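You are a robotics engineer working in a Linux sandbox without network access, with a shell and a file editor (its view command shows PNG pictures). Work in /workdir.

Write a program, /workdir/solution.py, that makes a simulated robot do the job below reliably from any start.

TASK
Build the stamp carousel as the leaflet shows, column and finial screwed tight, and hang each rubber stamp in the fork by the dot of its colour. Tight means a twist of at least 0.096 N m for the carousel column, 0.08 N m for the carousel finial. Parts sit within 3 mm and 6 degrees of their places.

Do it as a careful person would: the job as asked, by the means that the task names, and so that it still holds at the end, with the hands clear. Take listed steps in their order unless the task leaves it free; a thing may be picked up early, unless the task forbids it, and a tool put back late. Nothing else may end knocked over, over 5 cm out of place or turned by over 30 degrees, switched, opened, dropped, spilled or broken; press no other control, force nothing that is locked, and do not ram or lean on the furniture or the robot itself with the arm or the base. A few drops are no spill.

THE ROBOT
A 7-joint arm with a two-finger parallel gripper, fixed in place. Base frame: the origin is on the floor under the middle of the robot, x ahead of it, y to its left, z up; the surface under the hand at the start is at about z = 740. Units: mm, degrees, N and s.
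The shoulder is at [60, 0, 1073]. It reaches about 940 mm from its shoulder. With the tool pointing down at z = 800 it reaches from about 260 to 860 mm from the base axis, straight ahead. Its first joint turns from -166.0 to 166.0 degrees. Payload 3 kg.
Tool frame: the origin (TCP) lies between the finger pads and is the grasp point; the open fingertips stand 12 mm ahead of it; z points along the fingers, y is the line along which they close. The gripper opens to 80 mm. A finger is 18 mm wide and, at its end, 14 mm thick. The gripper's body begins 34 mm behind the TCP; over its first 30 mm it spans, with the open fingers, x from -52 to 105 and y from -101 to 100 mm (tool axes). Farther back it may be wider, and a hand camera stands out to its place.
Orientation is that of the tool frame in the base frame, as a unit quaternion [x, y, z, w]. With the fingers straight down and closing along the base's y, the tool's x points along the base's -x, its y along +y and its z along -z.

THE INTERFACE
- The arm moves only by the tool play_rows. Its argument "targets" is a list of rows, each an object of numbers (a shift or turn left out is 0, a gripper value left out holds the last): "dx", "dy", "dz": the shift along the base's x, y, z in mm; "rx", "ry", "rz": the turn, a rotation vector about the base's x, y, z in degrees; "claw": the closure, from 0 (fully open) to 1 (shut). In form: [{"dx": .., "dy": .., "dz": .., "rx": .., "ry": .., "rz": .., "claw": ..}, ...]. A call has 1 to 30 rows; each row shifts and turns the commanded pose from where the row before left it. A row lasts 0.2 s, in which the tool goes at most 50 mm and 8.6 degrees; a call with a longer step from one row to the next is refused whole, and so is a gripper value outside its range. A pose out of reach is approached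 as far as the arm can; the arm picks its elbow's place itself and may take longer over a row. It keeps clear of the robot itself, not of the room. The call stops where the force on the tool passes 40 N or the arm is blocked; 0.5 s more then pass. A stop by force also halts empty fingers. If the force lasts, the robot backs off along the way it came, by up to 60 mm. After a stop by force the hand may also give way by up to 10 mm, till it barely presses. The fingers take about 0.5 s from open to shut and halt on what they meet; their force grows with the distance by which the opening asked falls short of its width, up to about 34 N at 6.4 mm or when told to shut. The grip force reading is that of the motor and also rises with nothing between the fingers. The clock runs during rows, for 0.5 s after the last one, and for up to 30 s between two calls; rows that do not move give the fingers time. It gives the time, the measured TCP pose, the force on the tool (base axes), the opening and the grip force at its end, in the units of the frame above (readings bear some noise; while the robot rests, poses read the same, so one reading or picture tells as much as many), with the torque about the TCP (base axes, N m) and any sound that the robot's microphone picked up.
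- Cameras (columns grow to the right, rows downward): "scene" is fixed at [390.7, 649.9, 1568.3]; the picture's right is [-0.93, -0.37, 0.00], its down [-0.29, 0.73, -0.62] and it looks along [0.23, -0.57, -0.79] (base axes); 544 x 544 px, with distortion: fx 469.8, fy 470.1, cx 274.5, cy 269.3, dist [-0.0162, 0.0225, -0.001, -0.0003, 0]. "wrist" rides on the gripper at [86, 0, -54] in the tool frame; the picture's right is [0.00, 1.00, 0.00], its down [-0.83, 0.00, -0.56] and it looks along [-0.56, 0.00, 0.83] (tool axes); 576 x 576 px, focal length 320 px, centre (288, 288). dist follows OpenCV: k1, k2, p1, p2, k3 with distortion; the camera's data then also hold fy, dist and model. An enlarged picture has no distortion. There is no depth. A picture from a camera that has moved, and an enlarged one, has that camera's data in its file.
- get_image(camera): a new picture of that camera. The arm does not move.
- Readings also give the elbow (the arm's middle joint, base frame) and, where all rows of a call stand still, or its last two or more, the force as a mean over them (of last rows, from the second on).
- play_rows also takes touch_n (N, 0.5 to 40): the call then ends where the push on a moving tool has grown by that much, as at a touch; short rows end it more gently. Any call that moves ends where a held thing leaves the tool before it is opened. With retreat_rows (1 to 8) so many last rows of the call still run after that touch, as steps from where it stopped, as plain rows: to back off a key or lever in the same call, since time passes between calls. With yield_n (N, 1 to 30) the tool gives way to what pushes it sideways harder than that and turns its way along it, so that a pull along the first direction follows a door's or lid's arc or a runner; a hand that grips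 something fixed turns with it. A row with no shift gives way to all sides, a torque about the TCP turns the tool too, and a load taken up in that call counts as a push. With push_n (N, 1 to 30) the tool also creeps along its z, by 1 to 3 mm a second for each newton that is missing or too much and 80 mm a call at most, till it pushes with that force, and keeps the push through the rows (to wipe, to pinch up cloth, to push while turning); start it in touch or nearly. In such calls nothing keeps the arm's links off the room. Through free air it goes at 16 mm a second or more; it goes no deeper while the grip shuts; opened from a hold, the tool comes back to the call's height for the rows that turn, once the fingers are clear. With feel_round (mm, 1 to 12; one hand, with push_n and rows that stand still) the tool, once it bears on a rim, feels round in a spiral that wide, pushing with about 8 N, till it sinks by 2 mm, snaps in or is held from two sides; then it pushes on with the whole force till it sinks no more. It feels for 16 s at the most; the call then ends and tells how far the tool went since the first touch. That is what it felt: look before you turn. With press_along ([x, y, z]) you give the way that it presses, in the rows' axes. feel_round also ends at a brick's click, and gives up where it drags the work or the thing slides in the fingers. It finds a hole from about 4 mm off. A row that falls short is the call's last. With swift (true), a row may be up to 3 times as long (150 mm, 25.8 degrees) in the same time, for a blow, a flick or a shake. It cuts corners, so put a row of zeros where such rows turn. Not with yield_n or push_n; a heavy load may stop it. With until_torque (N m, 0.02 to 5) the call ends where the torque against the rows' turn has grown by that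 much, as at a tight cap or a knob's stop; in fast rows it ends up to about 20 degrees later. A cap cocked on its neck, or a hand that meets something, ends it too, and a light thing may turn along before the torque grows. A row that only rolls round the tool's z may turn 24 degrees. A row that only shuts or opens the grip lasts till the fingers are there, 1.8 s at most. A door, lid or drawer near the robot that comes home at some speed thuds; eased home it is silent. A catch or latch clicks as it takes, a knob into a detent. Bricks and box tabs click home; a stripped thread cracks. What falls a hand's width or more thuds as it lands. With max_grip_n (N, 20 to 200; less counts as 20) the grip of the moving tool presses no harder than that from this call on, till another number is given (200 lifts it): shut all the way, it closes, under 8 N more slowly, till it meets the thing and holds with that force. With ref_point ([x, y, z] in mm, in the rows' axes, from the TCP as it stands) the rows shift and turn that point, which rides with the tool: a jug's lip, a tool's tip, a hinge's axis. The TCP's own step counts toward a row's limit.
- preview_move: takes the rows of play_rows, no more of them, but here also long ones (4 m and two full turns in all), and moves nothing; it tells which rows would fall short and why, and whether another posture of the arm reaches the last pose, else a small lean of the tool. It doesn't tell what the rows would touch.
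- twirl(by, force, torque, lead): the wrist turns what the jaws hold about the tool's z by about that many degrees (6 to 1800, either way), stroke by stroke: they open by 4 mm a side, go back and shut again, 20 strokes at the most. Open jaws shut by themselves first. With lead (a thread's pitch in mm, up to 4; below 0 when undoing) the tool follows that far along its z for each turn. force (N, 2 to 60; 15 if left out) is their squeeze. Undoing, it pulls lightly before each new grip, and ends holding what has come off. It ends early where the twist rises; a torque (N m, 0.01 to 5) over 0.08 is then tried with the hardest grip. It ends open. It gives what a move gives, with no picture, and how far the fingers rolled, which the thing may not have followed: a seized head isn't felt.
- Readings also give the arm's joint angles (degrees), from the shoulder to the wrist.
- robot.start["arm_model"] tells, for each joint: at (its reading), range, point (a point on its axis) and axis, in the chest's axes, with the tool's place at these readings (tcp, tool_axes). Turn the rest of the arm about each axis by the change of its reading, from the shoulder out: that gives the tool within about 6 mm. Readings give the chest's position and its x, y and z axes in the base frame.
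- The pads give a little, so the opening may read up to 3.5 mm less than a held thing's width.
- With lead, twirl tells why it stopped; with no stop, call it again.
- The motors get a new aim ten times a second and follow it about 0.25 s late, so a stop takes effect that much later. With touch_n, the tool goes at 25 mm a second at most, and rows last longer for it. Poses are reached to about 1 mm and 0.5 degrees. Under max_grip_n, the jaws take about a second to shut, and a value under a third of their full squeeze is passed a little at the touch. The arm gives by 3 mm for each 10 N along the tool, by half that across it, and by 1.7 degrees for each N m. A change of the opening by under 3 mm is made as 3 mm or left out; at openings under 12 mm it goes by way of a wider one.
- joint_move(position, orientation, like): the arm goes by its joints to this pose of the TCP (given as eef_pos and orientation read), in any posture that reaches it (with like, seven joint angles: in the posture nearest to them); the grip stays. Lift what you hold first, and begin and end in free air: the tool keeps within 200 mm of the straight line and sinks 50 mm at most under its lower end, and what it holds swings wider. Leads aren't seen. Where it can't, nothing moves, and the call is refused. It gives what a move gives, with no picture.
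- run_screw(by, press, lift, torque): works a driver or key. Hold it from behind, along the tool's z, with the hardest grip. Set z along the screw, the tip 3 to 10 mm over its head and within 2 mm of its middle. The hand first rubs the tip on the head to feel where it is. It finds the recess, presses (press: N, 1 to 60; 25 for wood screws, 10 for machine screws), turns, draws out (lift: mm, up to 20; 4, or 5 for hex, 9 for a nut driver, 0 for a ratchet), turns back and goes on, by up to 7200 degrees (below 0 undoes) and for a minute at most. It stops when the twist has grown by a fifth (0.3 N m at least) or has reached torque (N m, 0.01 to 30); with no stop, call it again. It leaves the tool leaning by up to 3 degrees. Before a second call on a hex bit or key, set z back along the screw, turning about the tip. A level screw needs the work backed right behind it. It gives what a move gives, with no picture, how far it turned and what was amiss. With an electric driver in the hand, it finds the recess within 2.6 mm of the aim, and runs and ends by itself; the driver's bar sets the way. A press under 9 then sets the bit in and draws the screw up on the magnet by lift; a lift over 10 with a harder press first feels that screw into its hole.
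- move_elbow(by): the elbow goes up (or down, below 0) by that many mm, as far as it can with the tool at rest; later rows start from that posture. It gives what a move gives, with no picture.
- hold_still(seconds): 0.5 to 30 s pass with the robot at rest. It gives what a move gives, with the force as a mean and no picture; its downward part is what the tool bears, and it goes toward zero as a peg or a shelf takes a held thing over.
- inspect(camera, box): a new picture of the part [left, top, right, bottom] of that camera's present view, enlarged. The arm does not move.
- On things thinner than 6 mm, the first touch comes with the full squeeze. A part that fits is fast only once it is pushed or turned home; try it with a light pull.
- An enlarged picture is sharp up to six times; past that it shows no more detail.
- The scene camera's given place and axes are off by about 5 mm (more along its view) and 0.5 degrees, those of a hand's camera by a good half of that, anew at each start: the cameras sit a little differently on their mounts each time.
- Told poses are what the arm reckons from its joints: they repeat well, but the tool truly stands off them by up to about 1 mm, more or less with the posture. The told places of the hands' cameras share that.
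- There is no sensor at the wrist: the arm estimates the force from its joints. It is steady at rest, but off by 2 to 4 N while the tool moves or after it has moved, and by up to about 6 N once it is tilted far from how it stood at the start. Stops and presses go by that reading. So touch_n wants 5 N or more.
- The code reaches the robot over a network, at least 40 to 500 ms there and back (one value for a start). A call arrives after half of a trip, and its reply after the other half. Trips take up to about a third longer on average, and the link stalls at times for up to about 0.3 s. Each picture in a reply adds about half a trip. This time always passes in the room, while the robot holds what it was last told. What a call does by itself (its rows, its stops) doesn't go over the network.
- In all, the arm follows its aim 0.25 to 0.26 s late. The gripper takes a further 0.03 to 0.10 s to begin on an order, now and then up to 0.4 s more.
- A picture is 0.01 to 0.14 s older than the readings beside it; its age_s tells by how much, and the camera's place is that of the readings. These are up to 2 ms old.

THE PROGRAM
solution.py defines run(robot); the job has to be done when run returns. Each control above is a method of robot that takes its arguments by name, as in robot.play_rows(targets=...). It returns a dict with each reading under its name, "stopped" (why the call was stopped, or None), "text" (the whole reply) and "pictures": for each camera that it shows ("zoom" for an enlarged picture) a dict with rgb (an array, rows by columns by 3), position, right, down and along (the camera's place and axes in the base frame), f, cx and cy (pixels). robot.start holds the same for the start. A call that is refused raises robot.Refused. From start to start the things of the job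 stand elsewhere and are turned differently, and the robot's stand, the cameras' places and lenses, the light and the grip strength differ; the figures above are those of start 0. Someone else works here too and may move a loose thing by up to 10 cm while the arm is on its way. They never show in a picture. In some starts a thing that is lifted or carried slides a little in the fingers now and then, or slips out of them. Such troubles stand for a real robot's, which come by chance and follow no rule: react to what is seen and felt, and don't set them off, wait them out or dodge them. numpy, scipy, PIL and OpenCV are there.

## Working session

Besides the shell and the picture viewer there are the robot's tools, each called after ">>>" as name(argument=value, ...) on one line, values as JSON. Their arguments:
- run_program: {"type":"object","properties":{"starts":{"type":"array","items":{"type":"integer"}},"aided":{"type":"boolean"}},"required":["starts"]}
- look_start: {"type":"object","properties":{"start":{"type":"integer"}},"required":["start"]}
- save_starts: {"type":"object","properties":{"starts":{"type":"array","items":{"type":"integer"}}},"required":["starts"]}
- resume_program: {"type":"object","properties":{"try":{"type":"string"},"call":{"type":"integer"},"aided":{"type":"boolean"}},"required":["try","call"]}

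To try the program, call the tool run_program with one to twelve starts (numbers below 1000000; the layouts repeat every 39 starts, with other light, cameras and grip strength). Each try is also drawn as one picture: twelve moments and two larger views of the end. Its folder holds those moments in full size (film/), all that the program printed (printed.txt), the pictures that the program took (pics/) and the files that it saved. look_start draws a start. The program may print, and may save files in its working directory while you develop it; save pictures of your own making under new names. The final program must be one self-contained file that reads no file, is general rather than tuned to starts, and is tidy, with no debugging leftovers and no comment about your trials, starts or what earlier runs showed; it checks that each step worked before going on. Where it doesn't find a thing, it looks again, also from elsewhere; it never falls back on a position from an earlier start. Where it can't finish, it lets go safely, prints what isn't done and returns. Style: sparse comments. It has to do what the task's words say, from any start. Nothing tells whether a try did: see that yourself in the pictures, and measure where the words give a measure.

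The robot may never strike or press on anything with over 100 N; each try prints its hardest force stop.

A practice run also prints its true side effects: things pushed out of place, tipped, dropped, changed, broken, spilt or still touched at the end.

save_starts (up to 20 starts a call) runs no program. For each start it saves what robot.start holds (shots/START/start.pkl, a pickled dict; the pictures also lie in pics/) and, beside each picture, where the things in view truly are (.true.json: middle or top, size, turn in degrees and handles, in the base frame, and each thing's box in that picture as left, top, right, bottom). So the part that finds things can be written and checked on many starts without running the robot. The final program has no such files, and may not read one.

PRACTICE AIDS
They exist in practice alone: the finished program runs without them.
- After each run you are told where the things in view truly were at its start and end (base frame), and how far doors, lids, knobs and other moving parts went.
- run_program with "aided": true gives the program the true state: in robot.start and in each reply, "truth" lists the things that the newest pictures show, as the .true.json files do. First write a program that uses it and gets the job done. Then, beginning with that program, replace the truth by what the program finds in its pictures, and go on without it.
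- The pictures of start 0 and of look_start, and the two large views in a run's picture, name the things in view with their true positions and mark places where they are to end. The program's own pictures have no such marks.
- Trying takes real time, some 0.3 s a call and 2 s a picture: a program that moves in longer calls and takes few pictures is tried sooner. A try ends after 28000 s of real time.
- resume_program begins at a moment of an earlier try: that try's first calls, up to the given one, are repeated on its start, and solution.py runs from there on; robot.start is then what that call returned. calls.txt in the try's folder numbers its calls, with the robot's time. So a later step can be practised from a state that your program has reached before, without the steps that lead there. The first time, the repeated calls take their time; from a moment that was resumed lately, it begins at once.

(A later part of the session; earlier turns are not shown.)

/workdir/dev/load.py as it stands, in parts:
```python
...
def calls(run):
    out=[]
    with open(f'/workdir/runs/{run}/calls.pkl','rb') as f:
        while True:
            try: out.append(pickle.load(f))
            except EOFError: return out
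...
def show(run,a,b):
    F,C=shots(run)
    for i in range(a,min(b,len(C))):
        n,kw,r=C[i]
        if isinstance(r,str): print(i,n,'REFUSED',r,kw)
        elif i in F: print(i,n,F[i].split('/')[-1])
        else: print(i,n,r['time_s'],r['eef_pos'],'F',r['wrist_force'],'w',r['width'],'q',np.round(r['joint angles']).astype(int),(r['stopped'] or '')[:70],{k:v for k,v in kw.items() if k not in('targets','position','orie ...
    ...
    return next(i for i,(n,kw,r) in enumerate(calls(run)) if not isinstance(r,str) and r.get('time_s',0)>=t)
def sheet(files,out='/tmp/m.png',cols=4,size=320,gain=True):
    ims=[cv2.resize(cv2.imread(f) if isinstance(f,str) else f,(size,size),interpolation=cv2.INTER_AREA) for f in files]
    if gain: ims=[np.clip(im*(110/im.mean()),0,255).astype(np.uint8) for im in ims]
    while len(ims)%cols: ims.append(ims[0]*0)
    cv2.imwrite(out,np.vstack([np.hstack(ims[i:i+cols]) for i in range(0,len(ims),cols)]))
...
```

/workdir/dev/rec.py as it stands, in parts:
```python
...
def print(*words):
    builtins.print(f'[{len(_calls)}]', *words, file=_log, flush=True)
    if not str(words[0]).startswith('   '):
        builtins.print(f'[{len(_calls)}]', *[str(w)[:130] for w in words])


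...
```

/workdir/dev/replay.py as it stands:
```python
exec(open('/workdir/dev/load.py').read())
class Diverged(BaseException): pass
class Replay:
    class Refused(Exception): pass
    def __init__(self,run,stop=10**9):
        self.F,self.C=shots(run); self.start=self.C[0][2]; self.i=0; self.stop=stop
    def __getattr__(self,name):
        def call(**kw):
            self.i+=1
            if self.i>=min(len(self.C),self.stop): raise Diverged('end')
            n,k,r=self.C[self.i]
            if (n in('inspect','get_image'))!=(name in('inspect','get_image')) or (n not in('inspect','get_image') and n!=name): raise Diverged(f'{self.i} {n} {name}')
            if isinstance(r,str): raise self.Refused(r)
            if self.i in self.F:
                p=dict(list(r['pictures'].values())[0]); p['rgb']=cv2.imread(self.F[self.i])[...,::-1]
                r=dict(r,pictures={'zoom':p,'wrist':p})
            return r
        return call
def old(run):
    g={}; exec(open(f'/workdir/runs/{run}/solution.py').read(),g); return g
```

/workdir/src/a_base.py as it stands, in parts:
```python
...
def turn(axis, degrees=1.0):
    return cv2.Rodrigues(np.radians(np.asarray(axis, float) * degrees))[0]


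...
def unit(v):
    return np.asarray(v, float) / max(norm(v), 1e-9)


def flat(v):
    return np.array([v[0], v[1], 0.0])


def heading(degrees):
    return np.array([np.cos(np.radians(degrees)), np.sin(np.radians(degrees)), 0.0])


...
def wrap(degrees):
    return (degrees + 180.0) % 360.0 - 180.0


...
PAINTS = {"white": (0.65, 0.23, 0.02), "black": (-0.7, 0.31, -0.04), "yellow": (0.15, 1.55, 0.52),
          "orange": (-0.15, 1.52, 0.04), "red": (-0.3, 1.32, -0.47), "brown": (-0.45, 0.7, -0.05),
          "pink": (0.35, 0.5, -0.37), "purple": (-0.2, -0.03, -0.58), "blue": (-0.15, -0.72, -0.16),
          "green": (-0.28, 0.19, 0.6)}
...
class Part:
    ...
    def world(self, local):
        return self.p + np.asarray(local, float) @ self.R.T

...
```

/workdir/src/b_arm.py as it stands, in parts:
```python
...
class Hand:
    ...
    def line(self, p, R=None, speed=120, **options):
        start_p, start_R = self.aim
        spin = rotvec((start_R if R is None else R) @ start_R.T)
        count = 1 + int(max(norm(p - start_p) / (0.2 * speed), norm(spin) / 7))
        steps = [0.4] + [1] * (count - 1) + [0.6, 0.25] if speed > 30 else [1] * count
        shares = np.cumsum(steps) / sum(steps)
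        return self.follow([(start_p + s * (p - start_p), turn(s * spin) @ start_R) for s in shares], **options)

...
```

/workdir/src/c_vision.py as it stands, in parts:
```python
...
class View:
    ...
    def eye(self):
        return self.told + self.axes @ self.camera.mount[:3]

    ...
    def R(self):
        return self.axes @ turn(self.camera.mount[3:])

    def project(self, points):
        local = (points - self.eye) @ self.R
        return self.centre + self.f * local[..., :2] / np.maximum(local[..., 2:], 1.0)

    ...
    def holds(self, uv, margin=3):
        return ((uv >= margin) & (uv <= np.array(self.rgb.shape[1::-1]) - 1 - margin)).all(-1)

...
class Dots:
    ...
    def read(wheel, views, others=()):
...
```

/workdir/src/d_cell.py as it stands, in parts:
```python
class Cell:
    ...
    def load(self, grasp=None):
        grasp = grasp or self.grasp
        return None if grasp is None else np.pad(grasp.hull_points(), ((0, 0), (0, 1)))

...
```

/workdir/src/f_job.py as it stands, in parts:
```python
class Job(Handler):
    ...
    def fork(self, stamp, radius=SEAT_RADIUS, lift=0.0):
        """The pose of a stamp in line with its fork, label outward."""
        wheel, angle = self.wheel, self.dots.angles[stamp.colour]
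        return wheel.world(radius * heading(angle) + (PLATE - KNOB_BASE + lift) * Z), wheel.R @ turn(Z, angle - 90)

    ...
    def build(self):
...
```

```bash
cd /workdir; cat > /tmp/a.py <<'E'
exec(open('/workdir/dev/load.py').read())
import sys
run=sys.argv[1]
C=calls(run)
T={}
last=None
for i,(n,kw,r) in enumerate(C):
    if isinstance(r,str) or 'truth' not in r: continue
    for t in r['truth']: T[t['name']]=t
    if i<int(sys.argv[2]): continue
    now={t['name']:t for t in r['truth']}
    if 'carousel wheel' not in now: continue
    w=now['carousel wheel']; c=np.array(w['centre'])
    s=''
    for col in PAINTS:
        t=now.get(col+' rubber stamp')
        if t and t['centre'][2]>850 and t['centre'][2]<864: s+=f" {np.hypot(*(np.array(t['centre'])-c)[:2]):5.1f}"
        else: s+='     -'
    key=(s,w['yaw'])
    if key!=last: print(i,w['centre'],w['yaw'],w['tilt'],s)
    last=key
print(T['carousel wheel'],T['carousel finial'],T['white rubber stamp'],sep='\n')
E
python3 /tmp/a.py 015_start17 270 | cut -c1-400
```

```text
270 [644.0, 361.0, 883.0] 6.0 0      -     -     -     -     -     -     -     -     -     -
276 [643.0, 361.0, 883.0] -3.0 0      -     -     -     -     -     -     -     -     -     -
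279 [643.0, 361.0, 883.0] -3.0 0      -  80.8     -     -     -     -     -     -     -     -
295 [643.0, 361.0, 883.0] -3.0 0  383.0  80.8     -     -     -     -     -     -     -     -
297 [643.0, 361.0, 883.0] -3.0 0      -  80.8     -     -     -     -     -     -     -     -
305 [643.0, 361.0, 883.0] -40.0 0      -  81.3     -     -     -     -     -     -     -     -
308 [643.0, 361.0, 883.0] -40.0 0   81.5  81.3     -     -     -     -     -     -     -     -
330 [643.0, 361.0, 883.0] -40.0 0   81.5  81.3     -     - 289.7     -     -     -     -     -
332 [643.0, 361.0, 883.0] -40.0 0   81.5  81.3     -     -     -     -     -     -     -     -
340 [643.0, 361.0, 883.0] -76.0 0   81.3  81.5     -     -     -     -     -     -     -     -
343 [643.0, 361.0, 883.0] -76.0 0   81.3  81.5     -     -  81.7     -     -     -     -     -
344 [643.0, 361.0, 883.0] -76.0 0   81.3  81.5     -     -  80.8     -     -     -     -     -
359 [643.0, 361.0, 883.0] -76.0 0   81.3  81.5     - 234.4  80.8     -     -     -     -     -
361 [643.0, 361.0, 883.0] -76.0 0   81.3  81.5     -     -  80.8     -     -     -     -     -
368 [643.0, 361.0, 883.0] -76.0 0   81.3  81.0     -     -  81.7     -     -     -     -     -
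369 [643.0, 361.0, 883.0] -112.0 0   81.8  82.2     -     -  81.7     -     -     -     -     -
372 [643.0, 361.0, 883.0] -112.0 0   81.8  81.2     -  82.2  81.7     -     -     -     -     -
373 [643.0, 361.0, 883.0] -112.0 0   81.8  81.2     -  81.3  81.7     -     -     -     -     -
388 [643.0, 361.0, 883.0] -112.0 0   81.8  81.2 289.4  81.3  81.7     -     -     -     -     -
390 [643.0, 361.0, 883.0] -112.0 0   81.8  81.2     -  81.3  81.7     -     -     -     -     -
398 [643.0, 361.0, 883.0] -148.0 0   82.2  81.7     -  82.1  81.8     -     -     -     -     -
401 [643.0, 361.0, 883.0] -148.0 0   82.2  81.7  82.7  82.1  81.8     -     -     -     -     -
417 [643.0, 361.0, 883.0] -148.0 0   82.2  81.7  82.7  82.1  81.8     -     -     -     - 150.2
419 [643.0, 361.0, 883.0] -148.0 0   82.2  81.7  82.7  82.1  81.8     -     -     -     -     -
439 [643.0, 361.0, 883.0] -148.0 0   82.2  81.7  82.7  82.1  81.8     -     -     -     - 283.8
441 [643.0, 361.0, 883.0] -148.0 0   82.2  81.7  82.7  82.1  81.8     -     -     -     -     -
449 [643.0, 361.0, 883.0] 177.0 0   82.5  82.0  82.6  83.2  83.1     -     -     -     -     -
451 [643.0, 361.0, 883.0] 177.0 0   82.5  81.7  82.6  83.2  83.1     -     -     -     -     -
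452 [643.0, 361.0, 883.0] 177.0 0   82.5  81.7  82.6  83.2  83.1     -     -     -     -  80.8
475 [643.0, 361.0, 883.0] 177.0 0   82.5  81.7  82.6  83.2  83.1     -     -     - 221.0  80.8
477 [643.0, 361.0, 883.0] 177.0 0   82.5  81.7  82.6  83.2  83.1     -     -     -     -  80.8
485 [643.0, 361.0, 883.0] 140.0 0   82.7  81.3  83.2  83.2  82.5     -     -     -     -  80.8
488 [643.0, 361.0, 883.0] 140.0 0   82.7  81.3  83.2  83.2  83.1     -     -     -  81.7  80.8
489 [643.0, 361.0, 883.0] 140.0 0   82.7  81.3  83.2  83.2  83.1     -     -     -  81.5  80.8
511 [643.0, 361.0, 883.0] 140.0 0   82.7  81.3  83.2  83.2  83.1     -     - 296.6  81.5  80.8
513 [643.0, 361.0, 883.0] 140.0 0   82.7  81.3  83.2  83.2  83.1     -     -     -  81.5  80.8
536 [643.0, 361.0, 883.0] 140.0 0   82.7  81.3  83.2  83.2  83.1     -     - 288.9  81.5  80.8
538 [643.0, 361.0, 883.0] 140.0 0   82.7  81.3  83.2  83.2  83.1     -     -     -  81.5  80.8
546 [643.0, 361.0, 883.0] 104.0 0   82.6  81.0  84.1  83.9  83.7     -     -     -  81.7  81.8
547 [643.0, 361.0, 883.0] 104.0 0   82.6  81.0  84.1  83.9  83.7     -     -     -  81.7  81.3
548 [643.0, 361.0, 883.0] 104.0 0   82.6  81.0  84.1  84.5  83.7     -     -     -  82.1  81.3
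549 [643.0, 361.0, 883.0] 104.0 0   82.6  81.0  84.2  84.5  83.7     -     -  80.5  82.1  81.3
571 [643.0, 361.0, 883.0] 104.0 0   82.6  81.0  84.2  84.5  83.7     - 381.3  80.5  82.1  81.3
573 [643.0, 361.0, 883.0] 104.0 0   82.6  81.0  84.2  84.5  83.7     -     -  80.5  82.1  81.3
580 [643.0, 361.0, 883.0] 104.0 0   82.6  81.0  84.1  84.5  83.7     -     -  80.5  82.1  81.3
581 [643.0, 361.0, 883.0] 69.0 0   81.5  81.1  84.6  83.9  83.2     -     -  80.4  82.4  82.1
584 [643.0, 361.0, 883.0] 69.0 0   81.5  81.1  84.6  83.9  83.2     -  81.7  80.4  82.4  82.1
606 [643.0, 361.0, 883.0] 69.0 0   81.5  81.1  84.6  83.9  83.2 443.2  81.7  80.4  82.4  82.1
608 [643.0, 361.0, 883.0] 69.0 0   81.5  81.1  84.6  83.9  83.2     -  81.7  80.4  82.4  82.1
617 [643.0, 361.0, 883.0] 69.0 0   81.5  81.1  84.6  83.9  83.2     -  81.7  80.4  83.2  82.1
618 [643.0, 361.0, 883.0] 69.0 0   81.5  81.1  84.6  83.9  83.2  82.5  81.7  80.4  83.2  82.1
680 [643.0, 361.0, 883.0] 69.0 0   81.5  81.1  84.6  83.9  83.2  82.5  81.7  80.4  82.7  82.1
681 [643.0, 361.0, 883.0] 69.0 0   81.5  81.1  84.6  83.9  83.2  82.5  81.7  80.4     -  82.1
684 [644.0, 360.0, 883.0] 176.0 0   82.3  82.2  83.4  83.0  82.2  83.4  82.7  81.2     -  81.5
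685 [644.0, 361.0, 883.0] -133.0 0   82.4  83.2  82.8  82.7  82.8  84.1  82.7  81.3     -  81.9
687 [644.0, 361.0, 883.0] -133.0 0   82.6  82.8  82.4  82.6  82.1  84.1  82.6  81.4     -  81.4
688 [644.0, 361.0, 883.0] -133.0 0   82.6  82.8  82.4  82.6  82.1  84.1  82.6  81.4  81.4  81.4
706 [644.0, 361.0, 883.0] -134.0 0   82.4  82.3  82.8  82.7  82.8  84.1  82.7  81.3  81.2  81.0
707 [644.0, 361.0, 883.0] -133.0 0   82.4  82.3     -  82.7  82.8  84.1  82.7  81.3  81.2  81.0
712 [644.0, 361.0, 883.0] -133.0 0   82.4  82.3  81.9  82.7  82.8  84.1  82.7  81.3  81.2  81.0
732 [644.0, 361.0, 883.0] -134.0 0   82.4  82.3  81.9  82.7  82.8  84.1  82.7  81.3  81.2  81.0
733 [644.0, 361.0, 883.0] -134.0 0   82.4  82.3  81.9     -  82.8  84.1  82.7  81.3  81.2  81.0
738 [644.0, 361.0, 883.0] -134.0 0   82.4  82.3  81.9  81.7  82.8  84.1  82.7  81.3  81.2  81.0
752 [644.0, 361.0, 883.0] -134.0 0   82.4  82.3  81.9  81.7  82.8  84.1  82.7     -  81.2  81.0
755 [643.0, 361.0, 883.0] 118.0 0   82.6  82.1  82.4  83.2  83.2  83.5  81.9     -  81.9  81.3
756 [644.0, 361.0, 883.0] 53.0 0   81.6  81.6  83.2  84.0  82.8  81.8  82.0     -  82.3  82.5
758 [644.0, 361.0, 883.0] 52.0 0   81.3  81.6  83.2  84.0  82.8  82.7  82.0     -  82.3  82.5
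759 [644.0, 361.0, 883.0] 52.0 0   81.3  81.6  83.2  83.0  82.8  82.7  82.0  82.6  82.3  82.5
760 [644.0, 361.0, 883.0] 52.0 0   81.3  81.6  83.2  84.0  82.8  82.7  82.0  82.0  82.3  82.5
770 [644.0, 361.0, 883.0] 52.0 0   81.3  81.6  83.2  84.0  82.8     -  82.0  82.0  82.3  82.5
775 [644.0, 361.0, 883.0] 52.0 0   81.3  81.6  83.2  84.0  82.8  82.1  82.0  82.0  82.3  82.5
{'name': 'carousel wheel', 'centre': [644.0, 361.0, 883.0], 'size': [208.0, 206.0, 30.0], 'yaw': 52.0, 'tilt': 0, 'foot_top_z': [868.0, 898.0]}
{'name': 'carousel finial', 'centre': [643.0, 361.0, 923.0], 'size': [25.0, 25.0, 30.0], 'yaw': -72.0, 'tilt': 0, 'foot_top_z': [908.0, 938.0]}
{'name': 'white rubber stamp', 'centre': [667.0, 283.0, 861.0], 'size': [38.0, 24.0, 72.0], 'yaw': 18.0, 'tilt': 0, 'foot_top_z': [825.0, 897.0]}
```

```bash
cd /workdir; python3 -c "
exec(open('/workdir/dev/load.py').read())
show('015_start17',630,642); show('015_start17',692,716)
"; sed -n '/^\[63[0-9]\]/p' runs/015_start17/log.txt | cut -c1-200 | tail -9
```

```text
630 inspect 677_zoom.png
631 play_rows 1437.2 [643.1, 360.8, 987.8] F [-1.2, 1.3, 0.1] w 33.9 q [  29   28    4   91   -2   61 -164]  {}
632 joint_move 1439.9 [688.2, 291.5, 960.2] F [0.5, 0.5, -0.2] w 33.9 q [ 25  31   0  90   0  58 -98]  {}
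633 play_rows 1441.3 [688.0, 291.3, 937.7] F [-0.6, 0.3, 1.6] w 33.9 q [ 25  33   0  91   0  56 -98]  {}
634 inspect 681_zoom.png
635 play_rows 1443.8 [688.7, 291.8, 907.8] F [0.4, -0.9, -0.1] w 33.9 q [ 25  36   0  92   0  53 -99]  {}
636 play_rows 1445.6 [688.6, 292.5, 888.0] F [-0.6, 0.3, 1.2] w 33.9 q [ 25  37   0  92  -1  51 -99]  {'touch_n': 12}
637 inspect 685_zoom.png
638 play_rows 1447.3 [688.9, 292.1, 888.2] F [-0.8, 0.4, 0.8] w 33.9 q [ 25  37   0  92  -1  51 -99]  {}
639 play_rows 1449.6 [688.2, 292.0, 938.0] F [-0.3, 0.6, -1.6] w 33.9 q [ 24  33   1  91  -1  56 -99]  {}
640 play_rows 1450.6 [688.2, 292.1, 937.8] F [-0.3, 0.6, -1.7] w 33.9 q [ 24  33   1  91  -1  56 -99]  {}
641 joint_move 1451.6 [688.2, 292.1, 937.8] F [-0.3, 0.6, -1.9] w 33.9 q [ 24  33   1  91  -1  56 -99]  {}
692 play_rows 1530.4 [659.3, 280.4, 938.2] F [0.5, 0.1, -1.1] w 33.0 q [  5  30  23 100 -15  54 -66]  {}
693 joint_move 1533.2 [571.6, 321.7, 937.4] F [1.3, 0.0, -0.8] w 33.0 q [ 31  19   1 114  -1  47   4]  {}
694 inspect 743_zoom.png
695 play_rows 1536.1 [571.9, 321.7, 907.2] F [0.3, -0.8, 0.9] w 33.0 q [ 31  22   2 115  -1  44   3]  {}
696 play_rows 1538.0 [571.7, 321.7, 887.5] F [0.0, 1.0, -0.7] w 33.0 q [ 31  24   2 115  -1  41   4]  {'touch_n': 12}
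697 inspect 746_zoom.png
698 play_rows 1539.7 [571.6, 321.6, 887.6] F [-0.1, 1.0, -0.7] w 33.0 q [ 31  24   2 115  -1  41   4]  {}
699 play_rows 1542.0 [571.8, 321.6, 937.6] F [0.0, -0.5, -1.0] w 33.0 q [ 30  19   2 114  -1  47   3]  {}
700 play_rows 1543.4 [571.8, 321.6, 937.4] F [0.2, -0.6, -0.9] w 33.0 q [ 30  19   2 114  -1  47   3]  {}
701 joint_move 1544.7 [571.8, 321.6, 937.4] F [0.2, -0.6, -0.9] w 33.0 q [ 30  19   2 114  -1  47   3]  {}
702 inspect 751_zoom.png
703 play_rows 1547.6 [572.0, 321.4, 907.4] F [-0.1, -1.1, 1.0] w 33.0 q [ 30  22   2 115  -1  44   4]  {}
704 play_rows 1549.6 [572.3, 321.7, 888.0] F [0.8, -0.6, 1.1] w 33.0 q [ 30  24   2 115  -1  41   4]  {'touch_n': 12}
705 inspect 754_zoom.png
706 play_rows 1552.1 [572.3, 321.8, 887.7] F [0.7, 0.0, 2.6] w 22.9 q [ 30  24   2 115  -1  41   4]  {}
707 play_rows 1553.8 [571.7, 321.4, 896.8] F [0.3, 0.4, -1.5] w 22.9 q [ 30  23   2 115  -1  42   4]  {}
708 inspect 757_zoom.png
709 play_rows 1555.7 [568.5, 319.1, 897.5] F [1.1, 1.1, -1.1] w 22.9 q [ 30  22   2 116  -1  43   4]  {'touch_n': 8}
710 inspect 759_zoom.png
711 play_rows 1557.8 [573.1, 322.6, 893.1] F [0.2, 0.4, -0.1] w 22.9 q [ 30  24   2 114  -1  43   5]  {}
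712 play_rows 1559.2 [573.0, 322.4, 888.3] F [-0.3, 0.7, 1.0] w 22.9 q [ 30  24   2 114  -1  42   5]  {}
713 play_rows 1560.6 [573.1, 322.6, 887.5] F [-0.5, 0.5, 0.6] w 33.0 q [ 30  24   2 114  -1  42   5]  {}
714 play_rows 1562.4 [573.2, 322.4, 908.4] F [1.1, 0.5, -2.0] w 33.0 q [ 30  22   2 114  -1  45   5]  {}
715 play_rows 1564.1 [573.0, 322.3, 938.2] F [1.0, -0.1, -0.6] w 33.0 q [ 30  19   2 113  -1  48   4]  {}
[630]    review pink stamp 0.92 0.5 [-0.31 -0.04  0.  ]
[630]    review purple stamp 0.88 0.66 [ 0.   -0.93 -0.  ]
[630]    review blue stamp 0.88 0.66 [-0.2   0.71 -0.  ]
[630]    review green stamp 0.9 0.62 [-0.63  0.17  0.  ]
[630]    == orange stamp at 1434.3
[634]    wheel 0.81 [ 0.29 -0.27  0.34] [ 0.01 -0.03  0.01] [-0. -0.  1.]
[634]    hung white stamp 0.64 0.18 [-0.7  -0.2  -0.08] [-0.21 -0.08  1.53]
[637]    refind white stamp 0.74 0.04 [688.45 292.42 826.05] [-0.01  0.23 -0.  ]
[639] Trying again: the fingers did not close on the white stamp
```

```bash
cd /workdir; cat > /tmp/b.py <<'E'
exec(open('/workdir/dev/load.py').read())
import sys
for run in sys.argv[1:]:
  C=calls(run); S=[]; last=None
  for i,(n,kw,r) in enumerate(C):
    if isinstance(r,str) or 'truth' not in r: continue
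    now={t['name']:t for t in r['truth']}
    if 'carousel wheel' not in now: continue
    P={c:np.array(now[c+' rubber stamp']['centre'][:2]) for c in PAINTS if c+' rubber stamp' in now and now[c+' rubber stamp']['centre'][2]==861}
    w=now['carousel wheel']
    P={c:p for c,p in P.items() if np.hypot(*(p-w['centre'][:2]))<100}
    if len(P)>=3:
        if S and abs(wrap(S[-1][1]-w['yaw']))<5: S[-1]=(i,w['yaw'],{**S[-1][2],**P},w['centre'],now.get('carousel finial',{}).get('centre'))
        else: S.append((i,w['yaw'],P,w['centre'],now.get('carousel finial',{}).get('centre')))
  print(run)
  for (i,y,P,c,f),(j,y2,Q,c2,f2) in zip(S,S[1:]):
    k=[n for n in P if n in Q]; A=np.array([complex(*P[n]) for n in k]); B=np.array([complex(*Q[n]) for n in k])
    a,b=A.mean(),B.mean(); rot=((B-b)*np.conj(A-a)).sum(); rot/=abs(rot)
    fix=(b-rot*a)/(1-rot); res=B-b-rot*(A-a)
    print(i,j,len(k),'turn %.1f'%np.degrees(np.angle(rot)),y2-y,'fix %.1f %.1f'%(fix.real,fix.imag),'res %.2f'%abs(res).max(),c2,f2)
  # centre from 10-fold symmetry
  for i,y,P,c,f in S[-4:]:
    if len(P)==10:
      A=np.array([complex(*p) for p in P.values()]); m=A.mean(); print('  mean',np.round(m,1),c,np.round(abs(A-m),1))
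E
python3 /tmp/b.py 015_start17 015_start19 015_start26; python3 -c "
import json,glob
f=sorted(glob.glob('/workdir/shots/0/**/*.true.json',recursive=True))[0]; d=json.load(open(f)); print(str(d)[:1500])"
```

```text
015_start17
368 397 3 turn -36.4 -36.0 fix 643.4 361.0 res 0.32 [643.0, 361.0, 883.0] [643.0, 361.0, 923.0]
397 448 4 turn -36.0 -36.0 fix 643.2 361.3 res 0.80 [643.0, 361.0, 883.0] [643.0, 361.0, 923.0]
448 484 5 turn -35.6 325.0 fix 643.7 361.7 res 1.04 [643.0, 361.0, 883.0] [643.0, 361.0, 923.0]
484 545 6 turn -36.3 -37.0 fix 643.4 361.1 res 0.95 [643.0, 361.0, 883.0] [643.0, 361.0, 923.0]
545 580 7 turn -36.2 -36.0 fix 644.0 361.2 res 0.93 [643.0, 361.0, 883.0] [643.0, 361.0, 923.0]
580 683 8 turn -35.4 -35.0 fix 643.7 361.7 res 0.70 [643.0, 361.0, 883.0] [643.0, 361.0, 923.0]
683 684 9 turn 106.6 107.0 fix 644.5 361.0 res 0.84 [644.0, 360.0, 883.0] [643.0, 361.0, 923.0]
684 754 9 turn 50.7 -310.0 fix 643.0 360.9 res 1.25 [644.0, 361.0, 883.0] [643.0, 361.0, 923.0]
754 755 9 turn -107.7 252.0 fix 643.9 361.6 res 0.86 [643.0, 361.0, 883.0] [643.0, 361.0, 923.0]
755 781 9 turn -66.0 -66.0 fix 644.0 360.8 res 1.29 [644.0, 361.0, 883.0] [643.0, 361.0, 923.0]
  mean (644.2+361.4j) [644.0, 361.0, 883.0] [82.  81.8 82.3 81.9 82.6 83.8 82.6 81.5 81.4 81.6]
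  mean (644.3+361.4j) [644.0, 361.0, 883.0] [81.6 82.1 82.8 83.7 82.8 82.6 82.3 82.  82.1 82. ]
015_start19
501 530 3 turn -35.5 -36.0 fix 502.3 502.0 res 0.53 [501.0, 501.0, 883.0] [502.0, 501.0, 923.0]
530 565 4 turn -36.9 -37.0 fix 501.3 500.9 res 0.39 [501.0, 501.0, 883.0] [502.0, 501.0, 923.0]
565 617 5 turn -35.6 -36.0 fix 501.6 501.9 res 1.03 [501.0, 501.0, 883.0] [502.0, 501.0, 923.0]
617 677 6 turn -36.4 324.0 fix 501.9 501.1 res 0.92 [501.0, 501.0, 883.0] [502.0, 501.0, 923.0]
677 706 7 turn -35.8 -36.0 fix 501.6 501.2 res 0.66 [502.0, 501.0, 883.0] [502.0, 501.0, 923.0]
706 849 8 turn -36.1 -36.0 fix 502.1 501.1 res 1.25 [502.0, 501.0, 883.0] [502.0, 501.0, 923.0]
  mean (502.3+501.8j) [502.0, 501.0, 883.0] [83.3 82.  83.5 83.7 83.  81.5 83.3 82.5 82.3 83.7]
015_start26
425 482 3 turn -36.3 -36.0 fix 709.6 201.8 res 1.11 [709.0, 201.0, 883.0] [710.0, 201.0, 923.0]
482 539 4 turn -36.3 -37.0 fix 709.9 201.7 res 0.71 [709.0, 201.0, 883.0] [710.0, 201.0, 923.0]
539 568 5 turn -35.8 325.0 fix 709.7 201.4 res 0.81 [710.0, 201.0, 883.0] [710.0, 201.0, 923.0]
568 603 6 turn -36.2 -37.0 fix 710.3 201.9 res 1.21 [709.0, 201.0, 883.0] [710.0, 201.0, 923.0]
603 632 7 turn -34.9 -35.0 fix 709.8 201.4 res 0.54 [710.0, 201.0, 883.0] [710.0, 201.0, 923.0]
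632 687 8 turn -36.3 -36.0 fix 710.2 202.3 res 1.03 [710.0, 201.0, 883.0] [710.0, 201.0, 923.0]
687 688 9 turn -104.9 -105.0 fix 710.2 201.1 res 1.36 [710.0, 201.0, 883.0] [710.0, 201.0, 923.0]
688 770 9 turn -20.0 -19.0 fix 709.2 201.0 res 1.76 [710.0, 201.0, 883.0] [709.0, 201.0, 923.0]
770 771 9 turn -105.0 -106.0 fix 710.1 201.8 res 1.25 [709.0, 201.0, 883.0] [710.0, 201.0, 923.0]
771 823 9 turn -5.1 355.0 fix 708.9 198.5 res 1.76 [709.0, 201.0, 883.0] [710.0, 201.0, 923.0]
  mean (710.7+200.5j) [710.0, 201.0, 883.0] [81.9 82.5 83.5 82.1 82.5 82.7 82.4 83.7 84.  82.8]
  mean (709.2+201.6j) [709.0, 201.0, 883.0] [82.4 82.5 83.5 81.5 82.4 81.9 82.  81.6 83.6 82. ]
{'time_s': 0.0, 'things': [{'name': 'carousel wheel', 'centre': [728.0, 353.0, 755.0], 'size': [208.0, 206.0, 30.0], 'yaw': -93.0, 'tilt': 0, 'foot_top_z': [740.0, 770.0], 'box': [108, 321, 219, 423]}, {'name': 'brass collar', 'centre': [535.0, 286.0, 744.0], 'size': [22.0, 22.0, 9.0], 'yaw': -84.0, 'tilt': 0, 'foot_top_z': [740.0, 749.0], 'box': [266, 366, 279, 379]}, {'name': 'red rubber stamp', 'centre': [589.0, -112.0, 776.0], 'size': [38.0, 24.0, 72.0], 'yaw': 65.0, 'tilt': 0, 'foot_top_z': [740.0, 812.0], 'box': [306, 198, 322, 228]}, {'name': 'orange rubber stamp', 'centre': [718.0, -108.0, 776.0], 'size': [38.0, 24.0, 72.0], 'yaw': 27.0, 'tilt': 0, 'foot_top_z': [740.0, 812.0], 'box': [255, 185, 271, 212]}, {'name': 'yellow rubber stamp', 'centre': [469.0, -22.0, 776.0], 'size': [38.0, 24.0, 72.0], 'yaw': 31.0, 'tilt': 0, 'foot_top_z': [740.0, 812.0], 'box': [343, 241, 362, 268]}, {'name': 'green rubber stamp', 'centre': [519.0, 98.0, 776.0], 'size': [38.0, 24.0, 72.0], 'yaw': -95.0, 'tilt': 0, 'foot_top_z': [740.0, 812.0], 'box': [306, 276, 321, 307]}, {'name': 'blue rubber stamp', 'centre': [612.0,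 -35.0, 776.0], 'size': [38.0, 24.0, 72.0], 'yaw': 25.0, 'tilt': 0, 'foot_top_z': [740.0, 812.0], 'box': [285, 219, 302, 245]}, {'name': 'purple rubber stamp', 'centre': [795.0, 91.0, 776.0], 'size': [38.0, 24.0, 72.0], 'yaw': -24.0, 'tilt': 0, 'foot_top_z': [740.0, 812.0], 'box': [188, 235, 205, 264]}, {'name': 'pink rubber stamp', 'centre': [519.0, -98.0, 776.0], 'size':
```

```bash
cd /workdir; cat > /tmp/b.py <<'E'
exec(open('/workdir/dev/load.py').read())
import sys
for run in sys.argv[1:]:
  C=calls(run); S=[]; last=None
  stop=int(re.findall(r'\[(\d+)\]    review',open(f'runs/{run}/log.txt').read())[0])
  for i,(n,kw,r) in enumerate(C[:stop]):
    if isinstance(r,str) or 'truth' not in r: continue
    now={t['name']:t for t in r['truth']}
    if 'carousel wheel' not in now: continue
    if 'carousel finial' in now: fin=complex(*now['carousel finial']['centre'][:2])
    P={c:complex(*now[c+' rubber stamp']['centre'][:2]) for c in PAINTS if c+' rubber stamp' in now and now[c+' rubber stamp']['centre'][2]==861}
    w=now['carousel wheel']
    P={c:p for c,p in P.items() if abs(p-complex(*w['centre'][:2]))<100}
    if len(P)>=1:
        if S and abs(wrap(S[-1][1]-w['yaw']))<5: S[-1]=(i,w['yaw'],{**S[-1][2],**P})
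        else: S.append((i,w['yaw'],P))
  print(run,fin,'far',np.degrees(np.angle(fin)))
  names=list(PAINTS); fork=dict(zip(names,[6.5,5.5,9.5,8.5,7.5,4.5,3.5,2.5,1.5,0.5]))
  Ar,br,At,bt=[],[],[],[]; born={}
  for k,(i,y,P) in enumerate(S):
    for c,p in P.items():
      born.setdefault(c,k); th=np.angle(p-fin); rel=th-np.angle(fin)
      Ar.append(np.r_[np.eye(10)[names.index(c)],np.cos(rel),np.sin(rel),k-born[c]]); br.append(abs(p-fin))
      At.append(np.r_[np.eye(len(S))[k],-np.sin(rel),np.cos(rel)]); bt.append(np.radians(wrap(np.degrees(th)-y-36*fork[c]))*82)
  x,res,*_=np.linalg.lstsq(np.array(Ar),br,rcond=None); print(' radial a',x[:10],'u,v',x[10:12],'drift',x[12].round(2),'rms',np.std(np.array(Ar)@x-br).round(2))
  x,res,*_=np.linalg.lstsq(np.array(At),bt,rcond=None); print(' tangential u,v',x[-2:],'rms',np.std(np.array(At)@x-bt).round(2))
E
python3 /tmp/b.py 015_start17 015_start19 015_start26 015_start20; for s in 19 26 20; do grep review runs/015_start$s/log.txt | head -10 | awk '{printf "%s %s | ", $3, $0}' | sed 's/\[[0-9]*\] *review [a-z]* stamp//g' | cut -c1-700; echo; done
```

```text
015_start17 (643+361j) far 29.311195706053045
 radial a [81.89 81.18 83.55 82.95 82.48 83.28 82.63 81.22 82.8  81.54] u,v [ 0.9  -0.05] drift -0.01 rms 0.33
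 tangential u,v [0.29 0.26] rms 0.36
015_start19 (502+501j) far 44.94287561263352
 radial a [83.46 82.26 83.34 84.03 82.57 83.34 81.97 81.69 82.91 83.18] u,v [0.41 0.28] drift -0.06 rms 0.43
 tangential u,v [0.05 0.75] rms 0.47
015_start26 (710+201j) far 15.806742944911713
 radial a [83.19 82.42 82.8  83.56 83.91 83.11 82.52 82.12 83.32 83.54] u,v [0.63 0.3 ] drift -0.12 rms 0.35
 tangential u,v [-0.17  0.95] rms 0.41
015_start20 (610+199j) far 18.06785422374256
 radial a [82.45 81.51 83.46 83.5  82.35 82.8  83.17 81.82 81.94 82.3 ] u,v [0.44 1.12] drift -0.01 rms 0.31
 tangential u,v [-0.15  1.33] rms 0.27
white  0.92 0.16 [-0.7   1.02 -0.  ] | black  0.78 0.84 [-0.68 -1.36 -0.  ] | yellow  0.94 0.48 [-0.55  1.6  -0.  ] | orange  0.9 0.54 [-0.56  2.5  -0.01] | red  0.87 0.48 [-0.7   0.99 -0.  ] | brown  0.87 0.56 [0.52 0.31 0.  ] | pink  0.92 0.48 [-0.38 -1.   -0.  ] | purple  0.93 0.6 [-0.13 -1.13 -0.  ] | blue  0.94 0.61 [ 0.47  0.4  -0.  ] | green  0.93 0.61 [ 0.14  1.07 -0.  ] | 

white  0.81 0.47 [-0.58  0.77  0.  ] | black  0.8 0.91 [-0.51 -0.92  0.  ] | yellow  0.82 0.71 [-0.6  1.8  0. ] | orange  0.84 0.8 [-0.67  2.5   0.01] | red  0.86 0.72 [-0.62  2.26  0.01] | brown  0.84 0.81 [ 0.71  0.2  -0.  ] | pink  0.92 0.64 [ 0.7   0.22 -0.  ] | purple  0.84 0.7 [-0.38 -0.46  0.  ] | blue  0.88 0.65 [ 0.61  1.1  -0.  ] | green  0.77 0.7 [-0.55  2.09 -0.  ] | 

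white  0.8 0.38 [-0.77  0.3   0.  ] | black  0.69 0.93 [-0.49 -0.94  0.  ] | yellow  0.91 0.65 [-0.61  2.65  0.  ] | orange  0.87 0.77 [-0.64  2.87  0.  ] | red  0.9 0.62 [-0.7   0.93  0.  ] | brown  0.74 0.74 [-0.14  0.05 -0.  ] | pink  0.94 0.59 [-0.45  0.64 -0.  ] | purple  0.9 0.67 [-0.24 -0.48 -0.  ] | blue  0.89 0.65 [-0.27  0.13 -0.  ] | green  0.86 0.68 [-0.75  0.9   0.  ] | 
```

View /workdir/runs/015_start17/film.png

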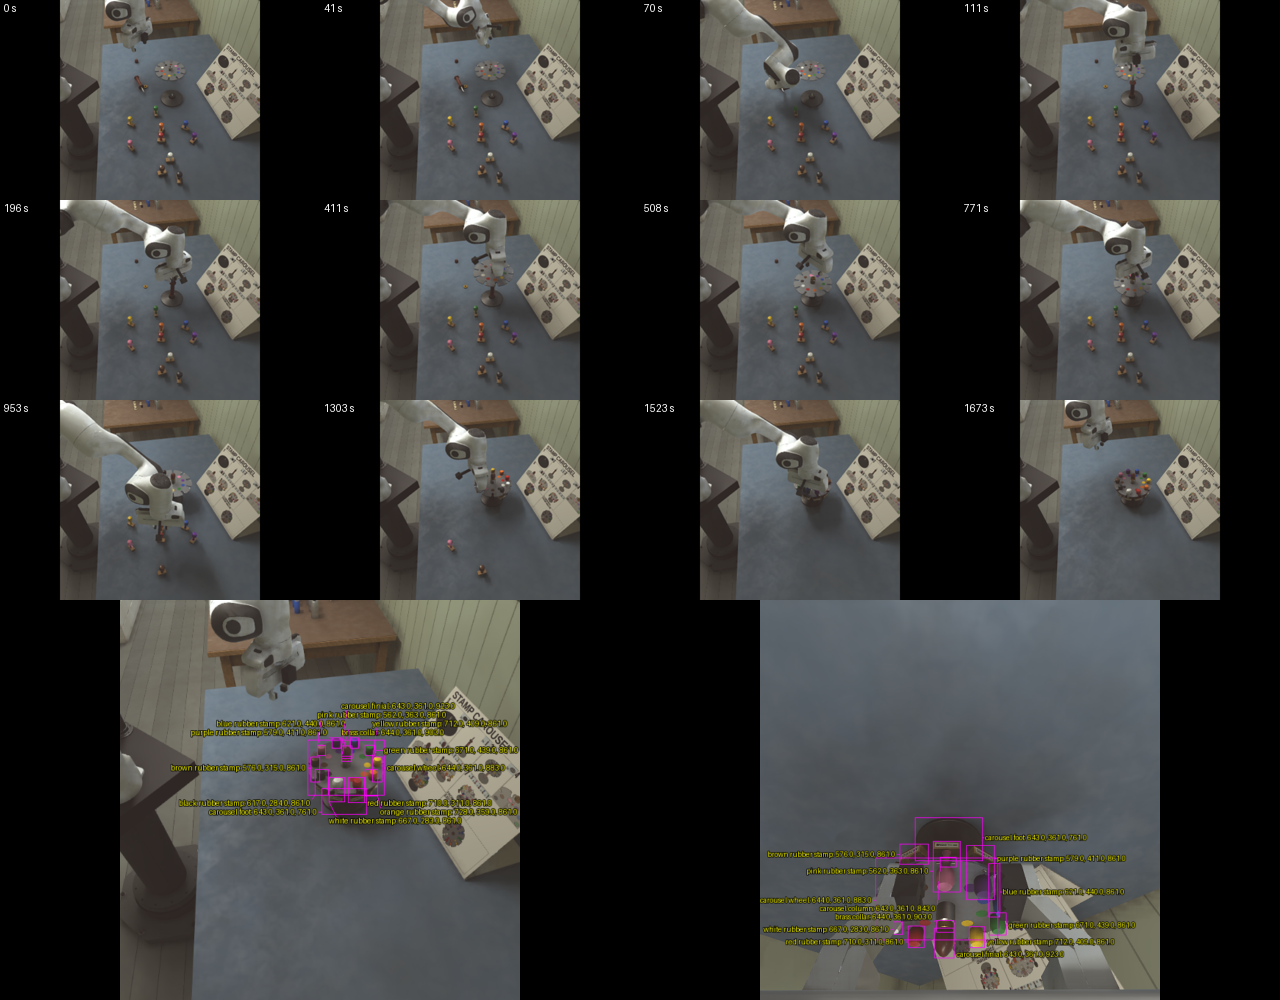

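```bash
cd /workdir; cat runs/015_start17/printed.txt | tail -30 | cut -c1-600; grep -n "Trying\|SOUND\|refused" runs/015_start{19,20,26}/log.txt | cut -c1-150 | grep -v "did not close on the [a-z]* stamp"
```

```text
[639] Trying again: the fingers did not close on the white stamp
[647] Trying again: the fingers did not close on the white stamp
[655] Trying again: the fingers did not close on the white stamp
[663] Trying again: the fingers did not close on the white stamp
[671] Trying again: the fingers did not close on the white stamp
[699] Trying again: the fingers did not close on the yellow stamp
[780] The carousel is built and all stamps hang.
[781] V col 843/0 whe 883/1 col 903/1 fin 923/0
[781] V r 81.0..85.0 z 861..861 yaw -1..2 tilt 0 forks 6.5 5.5 9.5 8.5 7.5 4.5 3.5 2.5 1.5 0.5
[781] cpu 117 calls 781
runs/015_start19/log.txt:57:[173] Trying again: the wheel does not sit in the fingers as it should
runs/015_start19/log.txt:59:[175]    refused joint_move it found no way there; nothing moved
runs/015_start19/log.txt:226:[641]    refused joint_move it found no way there; nothing moved
runs/015_start20/log.txt:50:[141]    refused joint_move it found no way there; nothing moved
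runs/015_start20/log.txt:116:[324] Trying again: the white stamp does not sit in the fingers as it should
runs/015_start20/log.txt:137:[376] SOUND heard thud
runs/015_start20/log.txt:138:[376] Trying again: the red stamp slipped out of the fingers
runs/015_start20/log.txt:146:[407] Trying again: the red stamp slipped out of the fingers
runs/015_start26/log.txt:23:[46] Trying again: the fingers did not close on the column
runs/015_start26/log.txt:50:[141] Trying again: the wheel does not sit in the fingers as it should
```

```bash
cd /workdir; grep -n "look wheel\|calib" runs/015_start17/log.txt | head; cat > /tmp/c.py <<'E'
exec(open('/workdir/dev/replay.py').read())
run='015_start17'
g=old(run)
import os; os.chdir('/tmp')
E
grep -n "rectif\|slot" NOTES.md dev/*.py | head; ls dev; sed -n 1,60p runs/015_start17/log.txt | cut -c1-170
```

```text
46:[126]    look wheel 0.94 [644.01 360.39 868.49] [0.5  0.09 0.01] [-0. -0.  1.]
48:[132]    look wheel 0.93 [643.95 360.32 868.64] [-0.06 -0.07  0.15] [-0.  0.  1.]
60:[170]    look wheel 0.96 [643.97 360.25 868.45] [ 0.09 -0.38 -0.03] [-0.  0.  1.]
dev/ba.py:5:def slot(key,n,sig):
dev/ba.py:12:for k in G: slot(k,len(G[k]),1.0)
dev/ba.py:14:    log,T=load(s); mounts[s]=np.zeros(6); slot(s,6,[3,3,3,.4,.4,.4])
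dev/ba.py:22:                slot((s,tag),6,[3,3,2 if lying else .01]+([1.,1,3] if lying else [.01,.01,3]))
dev/ba.py:23:            v=View(p,mounts[s],80); obs.append((s,tag,v,i)); slot((s,i),3,.25)
ba.pkl
ba.py
col.py
exp.py
fits013.pkl
geo.py
hand.py
kin.py
leaf.py
load.py
mk.sh
rec.py
replay.py
see.py
t_det.py
[14]    locate leaflet [874.9  427.51 739.91] True
[14]    locate wheel [496.66 568.96 739.91] True
[14]    locate foot [644.95 360.4  739.91] True
[14]    locate column [365.97 372.91 753.97] False
[14]    locate white stamp [846.55  33.64 739.91] True
[14]    locate black stamp [924.79 -14.77 739.91] True
[14]    locate yellow stamp [570.8   80.28 739.91] True
[14]    locate orange stamp [723.51 139.01 739.91] True
[14]    locate red stamp [755.45  92.53 739.91] True
[14]    locate brown stamp [848.3  -33.82 739.91] True
[14]    locate pink stamp [659.15 -21.09 739.91] True
[14]    locate purple stamp [884.18 184.44 739.91] True
[14]    locate blue stamp [816.67 220.8  739.91] True
[14]    locate green stamp [638.14 211.29 739.91] True
[14]    locate finial [253.73 506.37 739.91] True
[14]    locate collar [458.29 346.78 739.91] True
[24]    dots ['blue', 'purple', 'pink', 'brown', 'black', 'white', 'red', 'orange', 'yellow', 'green']
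[24]    == column at 40.9
[30]    look foot 0.9 [643.57 360.39 740.43] [0.09 0.08 0.03] [-0.  0.  1.]
[32]    fetch column [365.11 372.42 753.83] False {'spin': 0, 'lean': -45, 'slant': 0}
[36]    refind column 0.86 0.91 [364.81 372.37 754.32] [-0.3  -0.04  0.49]
[39]    refind column 0.85 0.91 [364.8  372.38 754.54] [-0.01  0.01  0.22]
[43]    grasp column 0.86 [ 0.04 -0.35  0.46] [ 0.03  0.4  -0.1 ]
[47]    grasp column 0.78 [-0.06  0.5   0.3 ] [-0.1  -0.87  0.07]
[48]    foot 0.76
[50]    grasp column 0.89 [ 0.53  0.32 -0.81] [-0.06  0.68  0.01]
[53]    grasp column 0.82 [ 0.09 -0.53  0.06] [ 0.08 -0.29 -0.09]
[53]    mount column [ -0.1    0.09 -10.02] [-0.2 -0.1  0.7] stopped in row 12: the force on the tool changed by as much 
[65]    look column 0.85 [643.96 360.15 773.25] [ 0.39 -0.24  0.88] [-0.  0.  1.]
[71]    twirl [643.7 360.1 897.3] -112.2 None 360.0
[72]    twirl [643.5 360.7 896.4] -47.4 None 430.0
[73]    twirl [643.7 360.2 894.7] -32.6 the twist at the wrist rose to the torque asked for 610.0
[77]    press [643.9 360.2 894.4] -100.1 stopped in row 9: the torque grew by the amount asked; the c
[79]    proof [644.4 359.3 894.9] -93.9 the twist at the wrist rose to the torque asked for 2.0
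[88]    look column 0.86 [643.64 360.44 768.14] [-0.32  0.29 -0.25] [-0. -0.  1.]
[88]    == wheel at 366.6
[94]    look column 0.87 [643.52 360.3  768.15] [-0.44  0.15 -0.24] [-0.  0.  1.]
[96]    fetch wheel [495.3  568.32 740.4 ] True {'spin': 75, 'lean': 0, 'slant': 0}
[100]    refind wheel 0.93 0.86 [494.98 568.54 740.4 ] [-0.33  0.22  0.  ]
[103]    refind wheel 0.94 0.85 [494.94 568.5  740.4 ] [-0.03 -0.04  0.  ]
[107]    grasp wheel 0.93 [-0.01  0.31  0.  ] [ 0.09 -0.06  0.  ]
[110]    grasp wheel 0.94 [-0.48  0.5  -0.09] [-0.07 -0.05  0.12]
[112]    grasp wheel 0.93 [ 0.37 -0.31  0.11] [ 0.05 -0.1  -0.12]
[116]    grasp wheel 0.85 [-0.01 -0.45  0.  ] [ 0.   -0.    0.07]
[116]    mount wheel [  0.39  -0.09 -50.52] [-0.9 -1.2 -1.4] stopped in row 7: the force on the tool changed by as much a
[126]    look wheel 0.94 [644.01 360.39 868.49] [0.5  0.09 0.01] [-0. -0.  1.]
[126]    == collar at 441.9
[132]    look wheel 0.93 [643.95 360.32 868.64] [-0.06 -0.07  0.15] [-0.  0.  1.]
[134]    fetch collar [457.18 346.55 740.4 ] True {'spin': -135, 'lean': -12, 'slant': 0}
[138]    refind collar 0.81 0.95 [457.26 346.29 740.4 ] [ 0.09 -0.26  0.  ]
[141]    refind collar 0.86 0.86 [457.21 346.4  740.4 ] [-0.05  0.11 -0.  ]
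[145]    grasp collar 0.83 [0.44 0.12 0.14] [0.03 0.38 0.  ]
[148]    grasp collar 0.88 [ 0.36 -0.07 -0.36] [ 0.01 -0.33 -0.  ]
[149]    wheel 0.89 [-0.13  0.03 -0.16] [ 0.11 -0.    0.01] [-0. -0.  1.]
[151]    grasp collar 0.87 [0.14 0.34 0.01] [0.08 0.28 0.01]
[154]    grasp collar 0.77 [-0.08 -0.2   0.22] [0.03 0.39 0.  ]
[154]    mount collar [ -0.24   0.04 -20.24] [ 0.1 -1.3  0.5] stopped in row 18: the force on the tool changed by as much 
[164]    look collar 0.85 [643.88 360.62 898.63] [ 0.07  0.27 -0.13] [0.   0.01 1.  ]
[164]    == finial at 512.0
[170]    look wheel 0.96 [643.97 360.25 868.45] [ 0.09 -0.38 -0.03] [-0.  0.  1.]
```

```bash
cd /workdir; cat > /tmp/c.py <<'E'
exec(open('/workdir/dev/replay.py').read())
run='015_start17'
g=old(run); g['print']=lambda *a:None
rb=Replay(run,127); job=g['Job'](rb)
got=[]
orig=g['Job'].stand_views
def sv(self,p):
    v=orig(self,p); got[:]=v; return v
g['Job'].stand_views=sv
try: job.build()
except Diverged as e: print(e)
w=job.wheel; print(w.p)
k=12
xs,ys=np.meshgrid(np.arange(45,110,1/k),np.arange(-14,14,1/k))
acc=[]
for v in got:
    for a in range(0,360,36):
        P=w.world(np.dstack([xs,ys,xs*0+3.6]).reshape(-1,3)@turn(Z,a).T)
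        uv=v.project(P)
        d=(w.R@heading(a))@unit(flat(v.eye-w.p))
        if v.holds(uv).all() and d>0.3: acc.append(g['sample'](v.rgb,uv.reshape(*xs.shape,2)))
print(len(acc))
ims=[np.median(acc,axis=0),acc[0]]
im=np.vstack([np.clip(i*110/i.mean(),0,255) for i in ims]).astype(np.uint8)[...,::-1].copy()
for r in range(50,110,5):
    cv2.line(im,((r-45)*k,0),((r-45)*k,25),(0,255,0)); cv2.putText(im,str(r),((r-45)*k,40),0,.5,(0,255,0))
cv2.imwrite('/tmp/m.png',im)
E
mkdir -p /tmp/w; cd /tmp/w; python3 /tmp/c.py
```

```text
end
[644.01 360.39 868.49]
0
numpy/_core/fromnumeric.py:3860: RuntimeWarning: Mean of empty slice.
  return _methods._mean(a, axis=axis, dtype=dtype,
numpy/_core/_methods.py:144: RuntimeWarning: invalid value encountered in scalar divide
  ret = ret.dtype.type(ret / rcount)
Traceback (most recent call last):
  File "/tmp/c.py", line 23, in <module>
    ims=[np.median(acc,axis=0),acc[0]]
                               ~~~^^^
IndexError: list index out of range
```

```bash
cd /tmp/w; sed -i 's/if v.holds(uv).all() and d>0.3/if v.holds(uv).all()/' /tmp/c.py; python3 /tmp/c.py
```

```text
end
[644.01 360.39 868.49]
2
```

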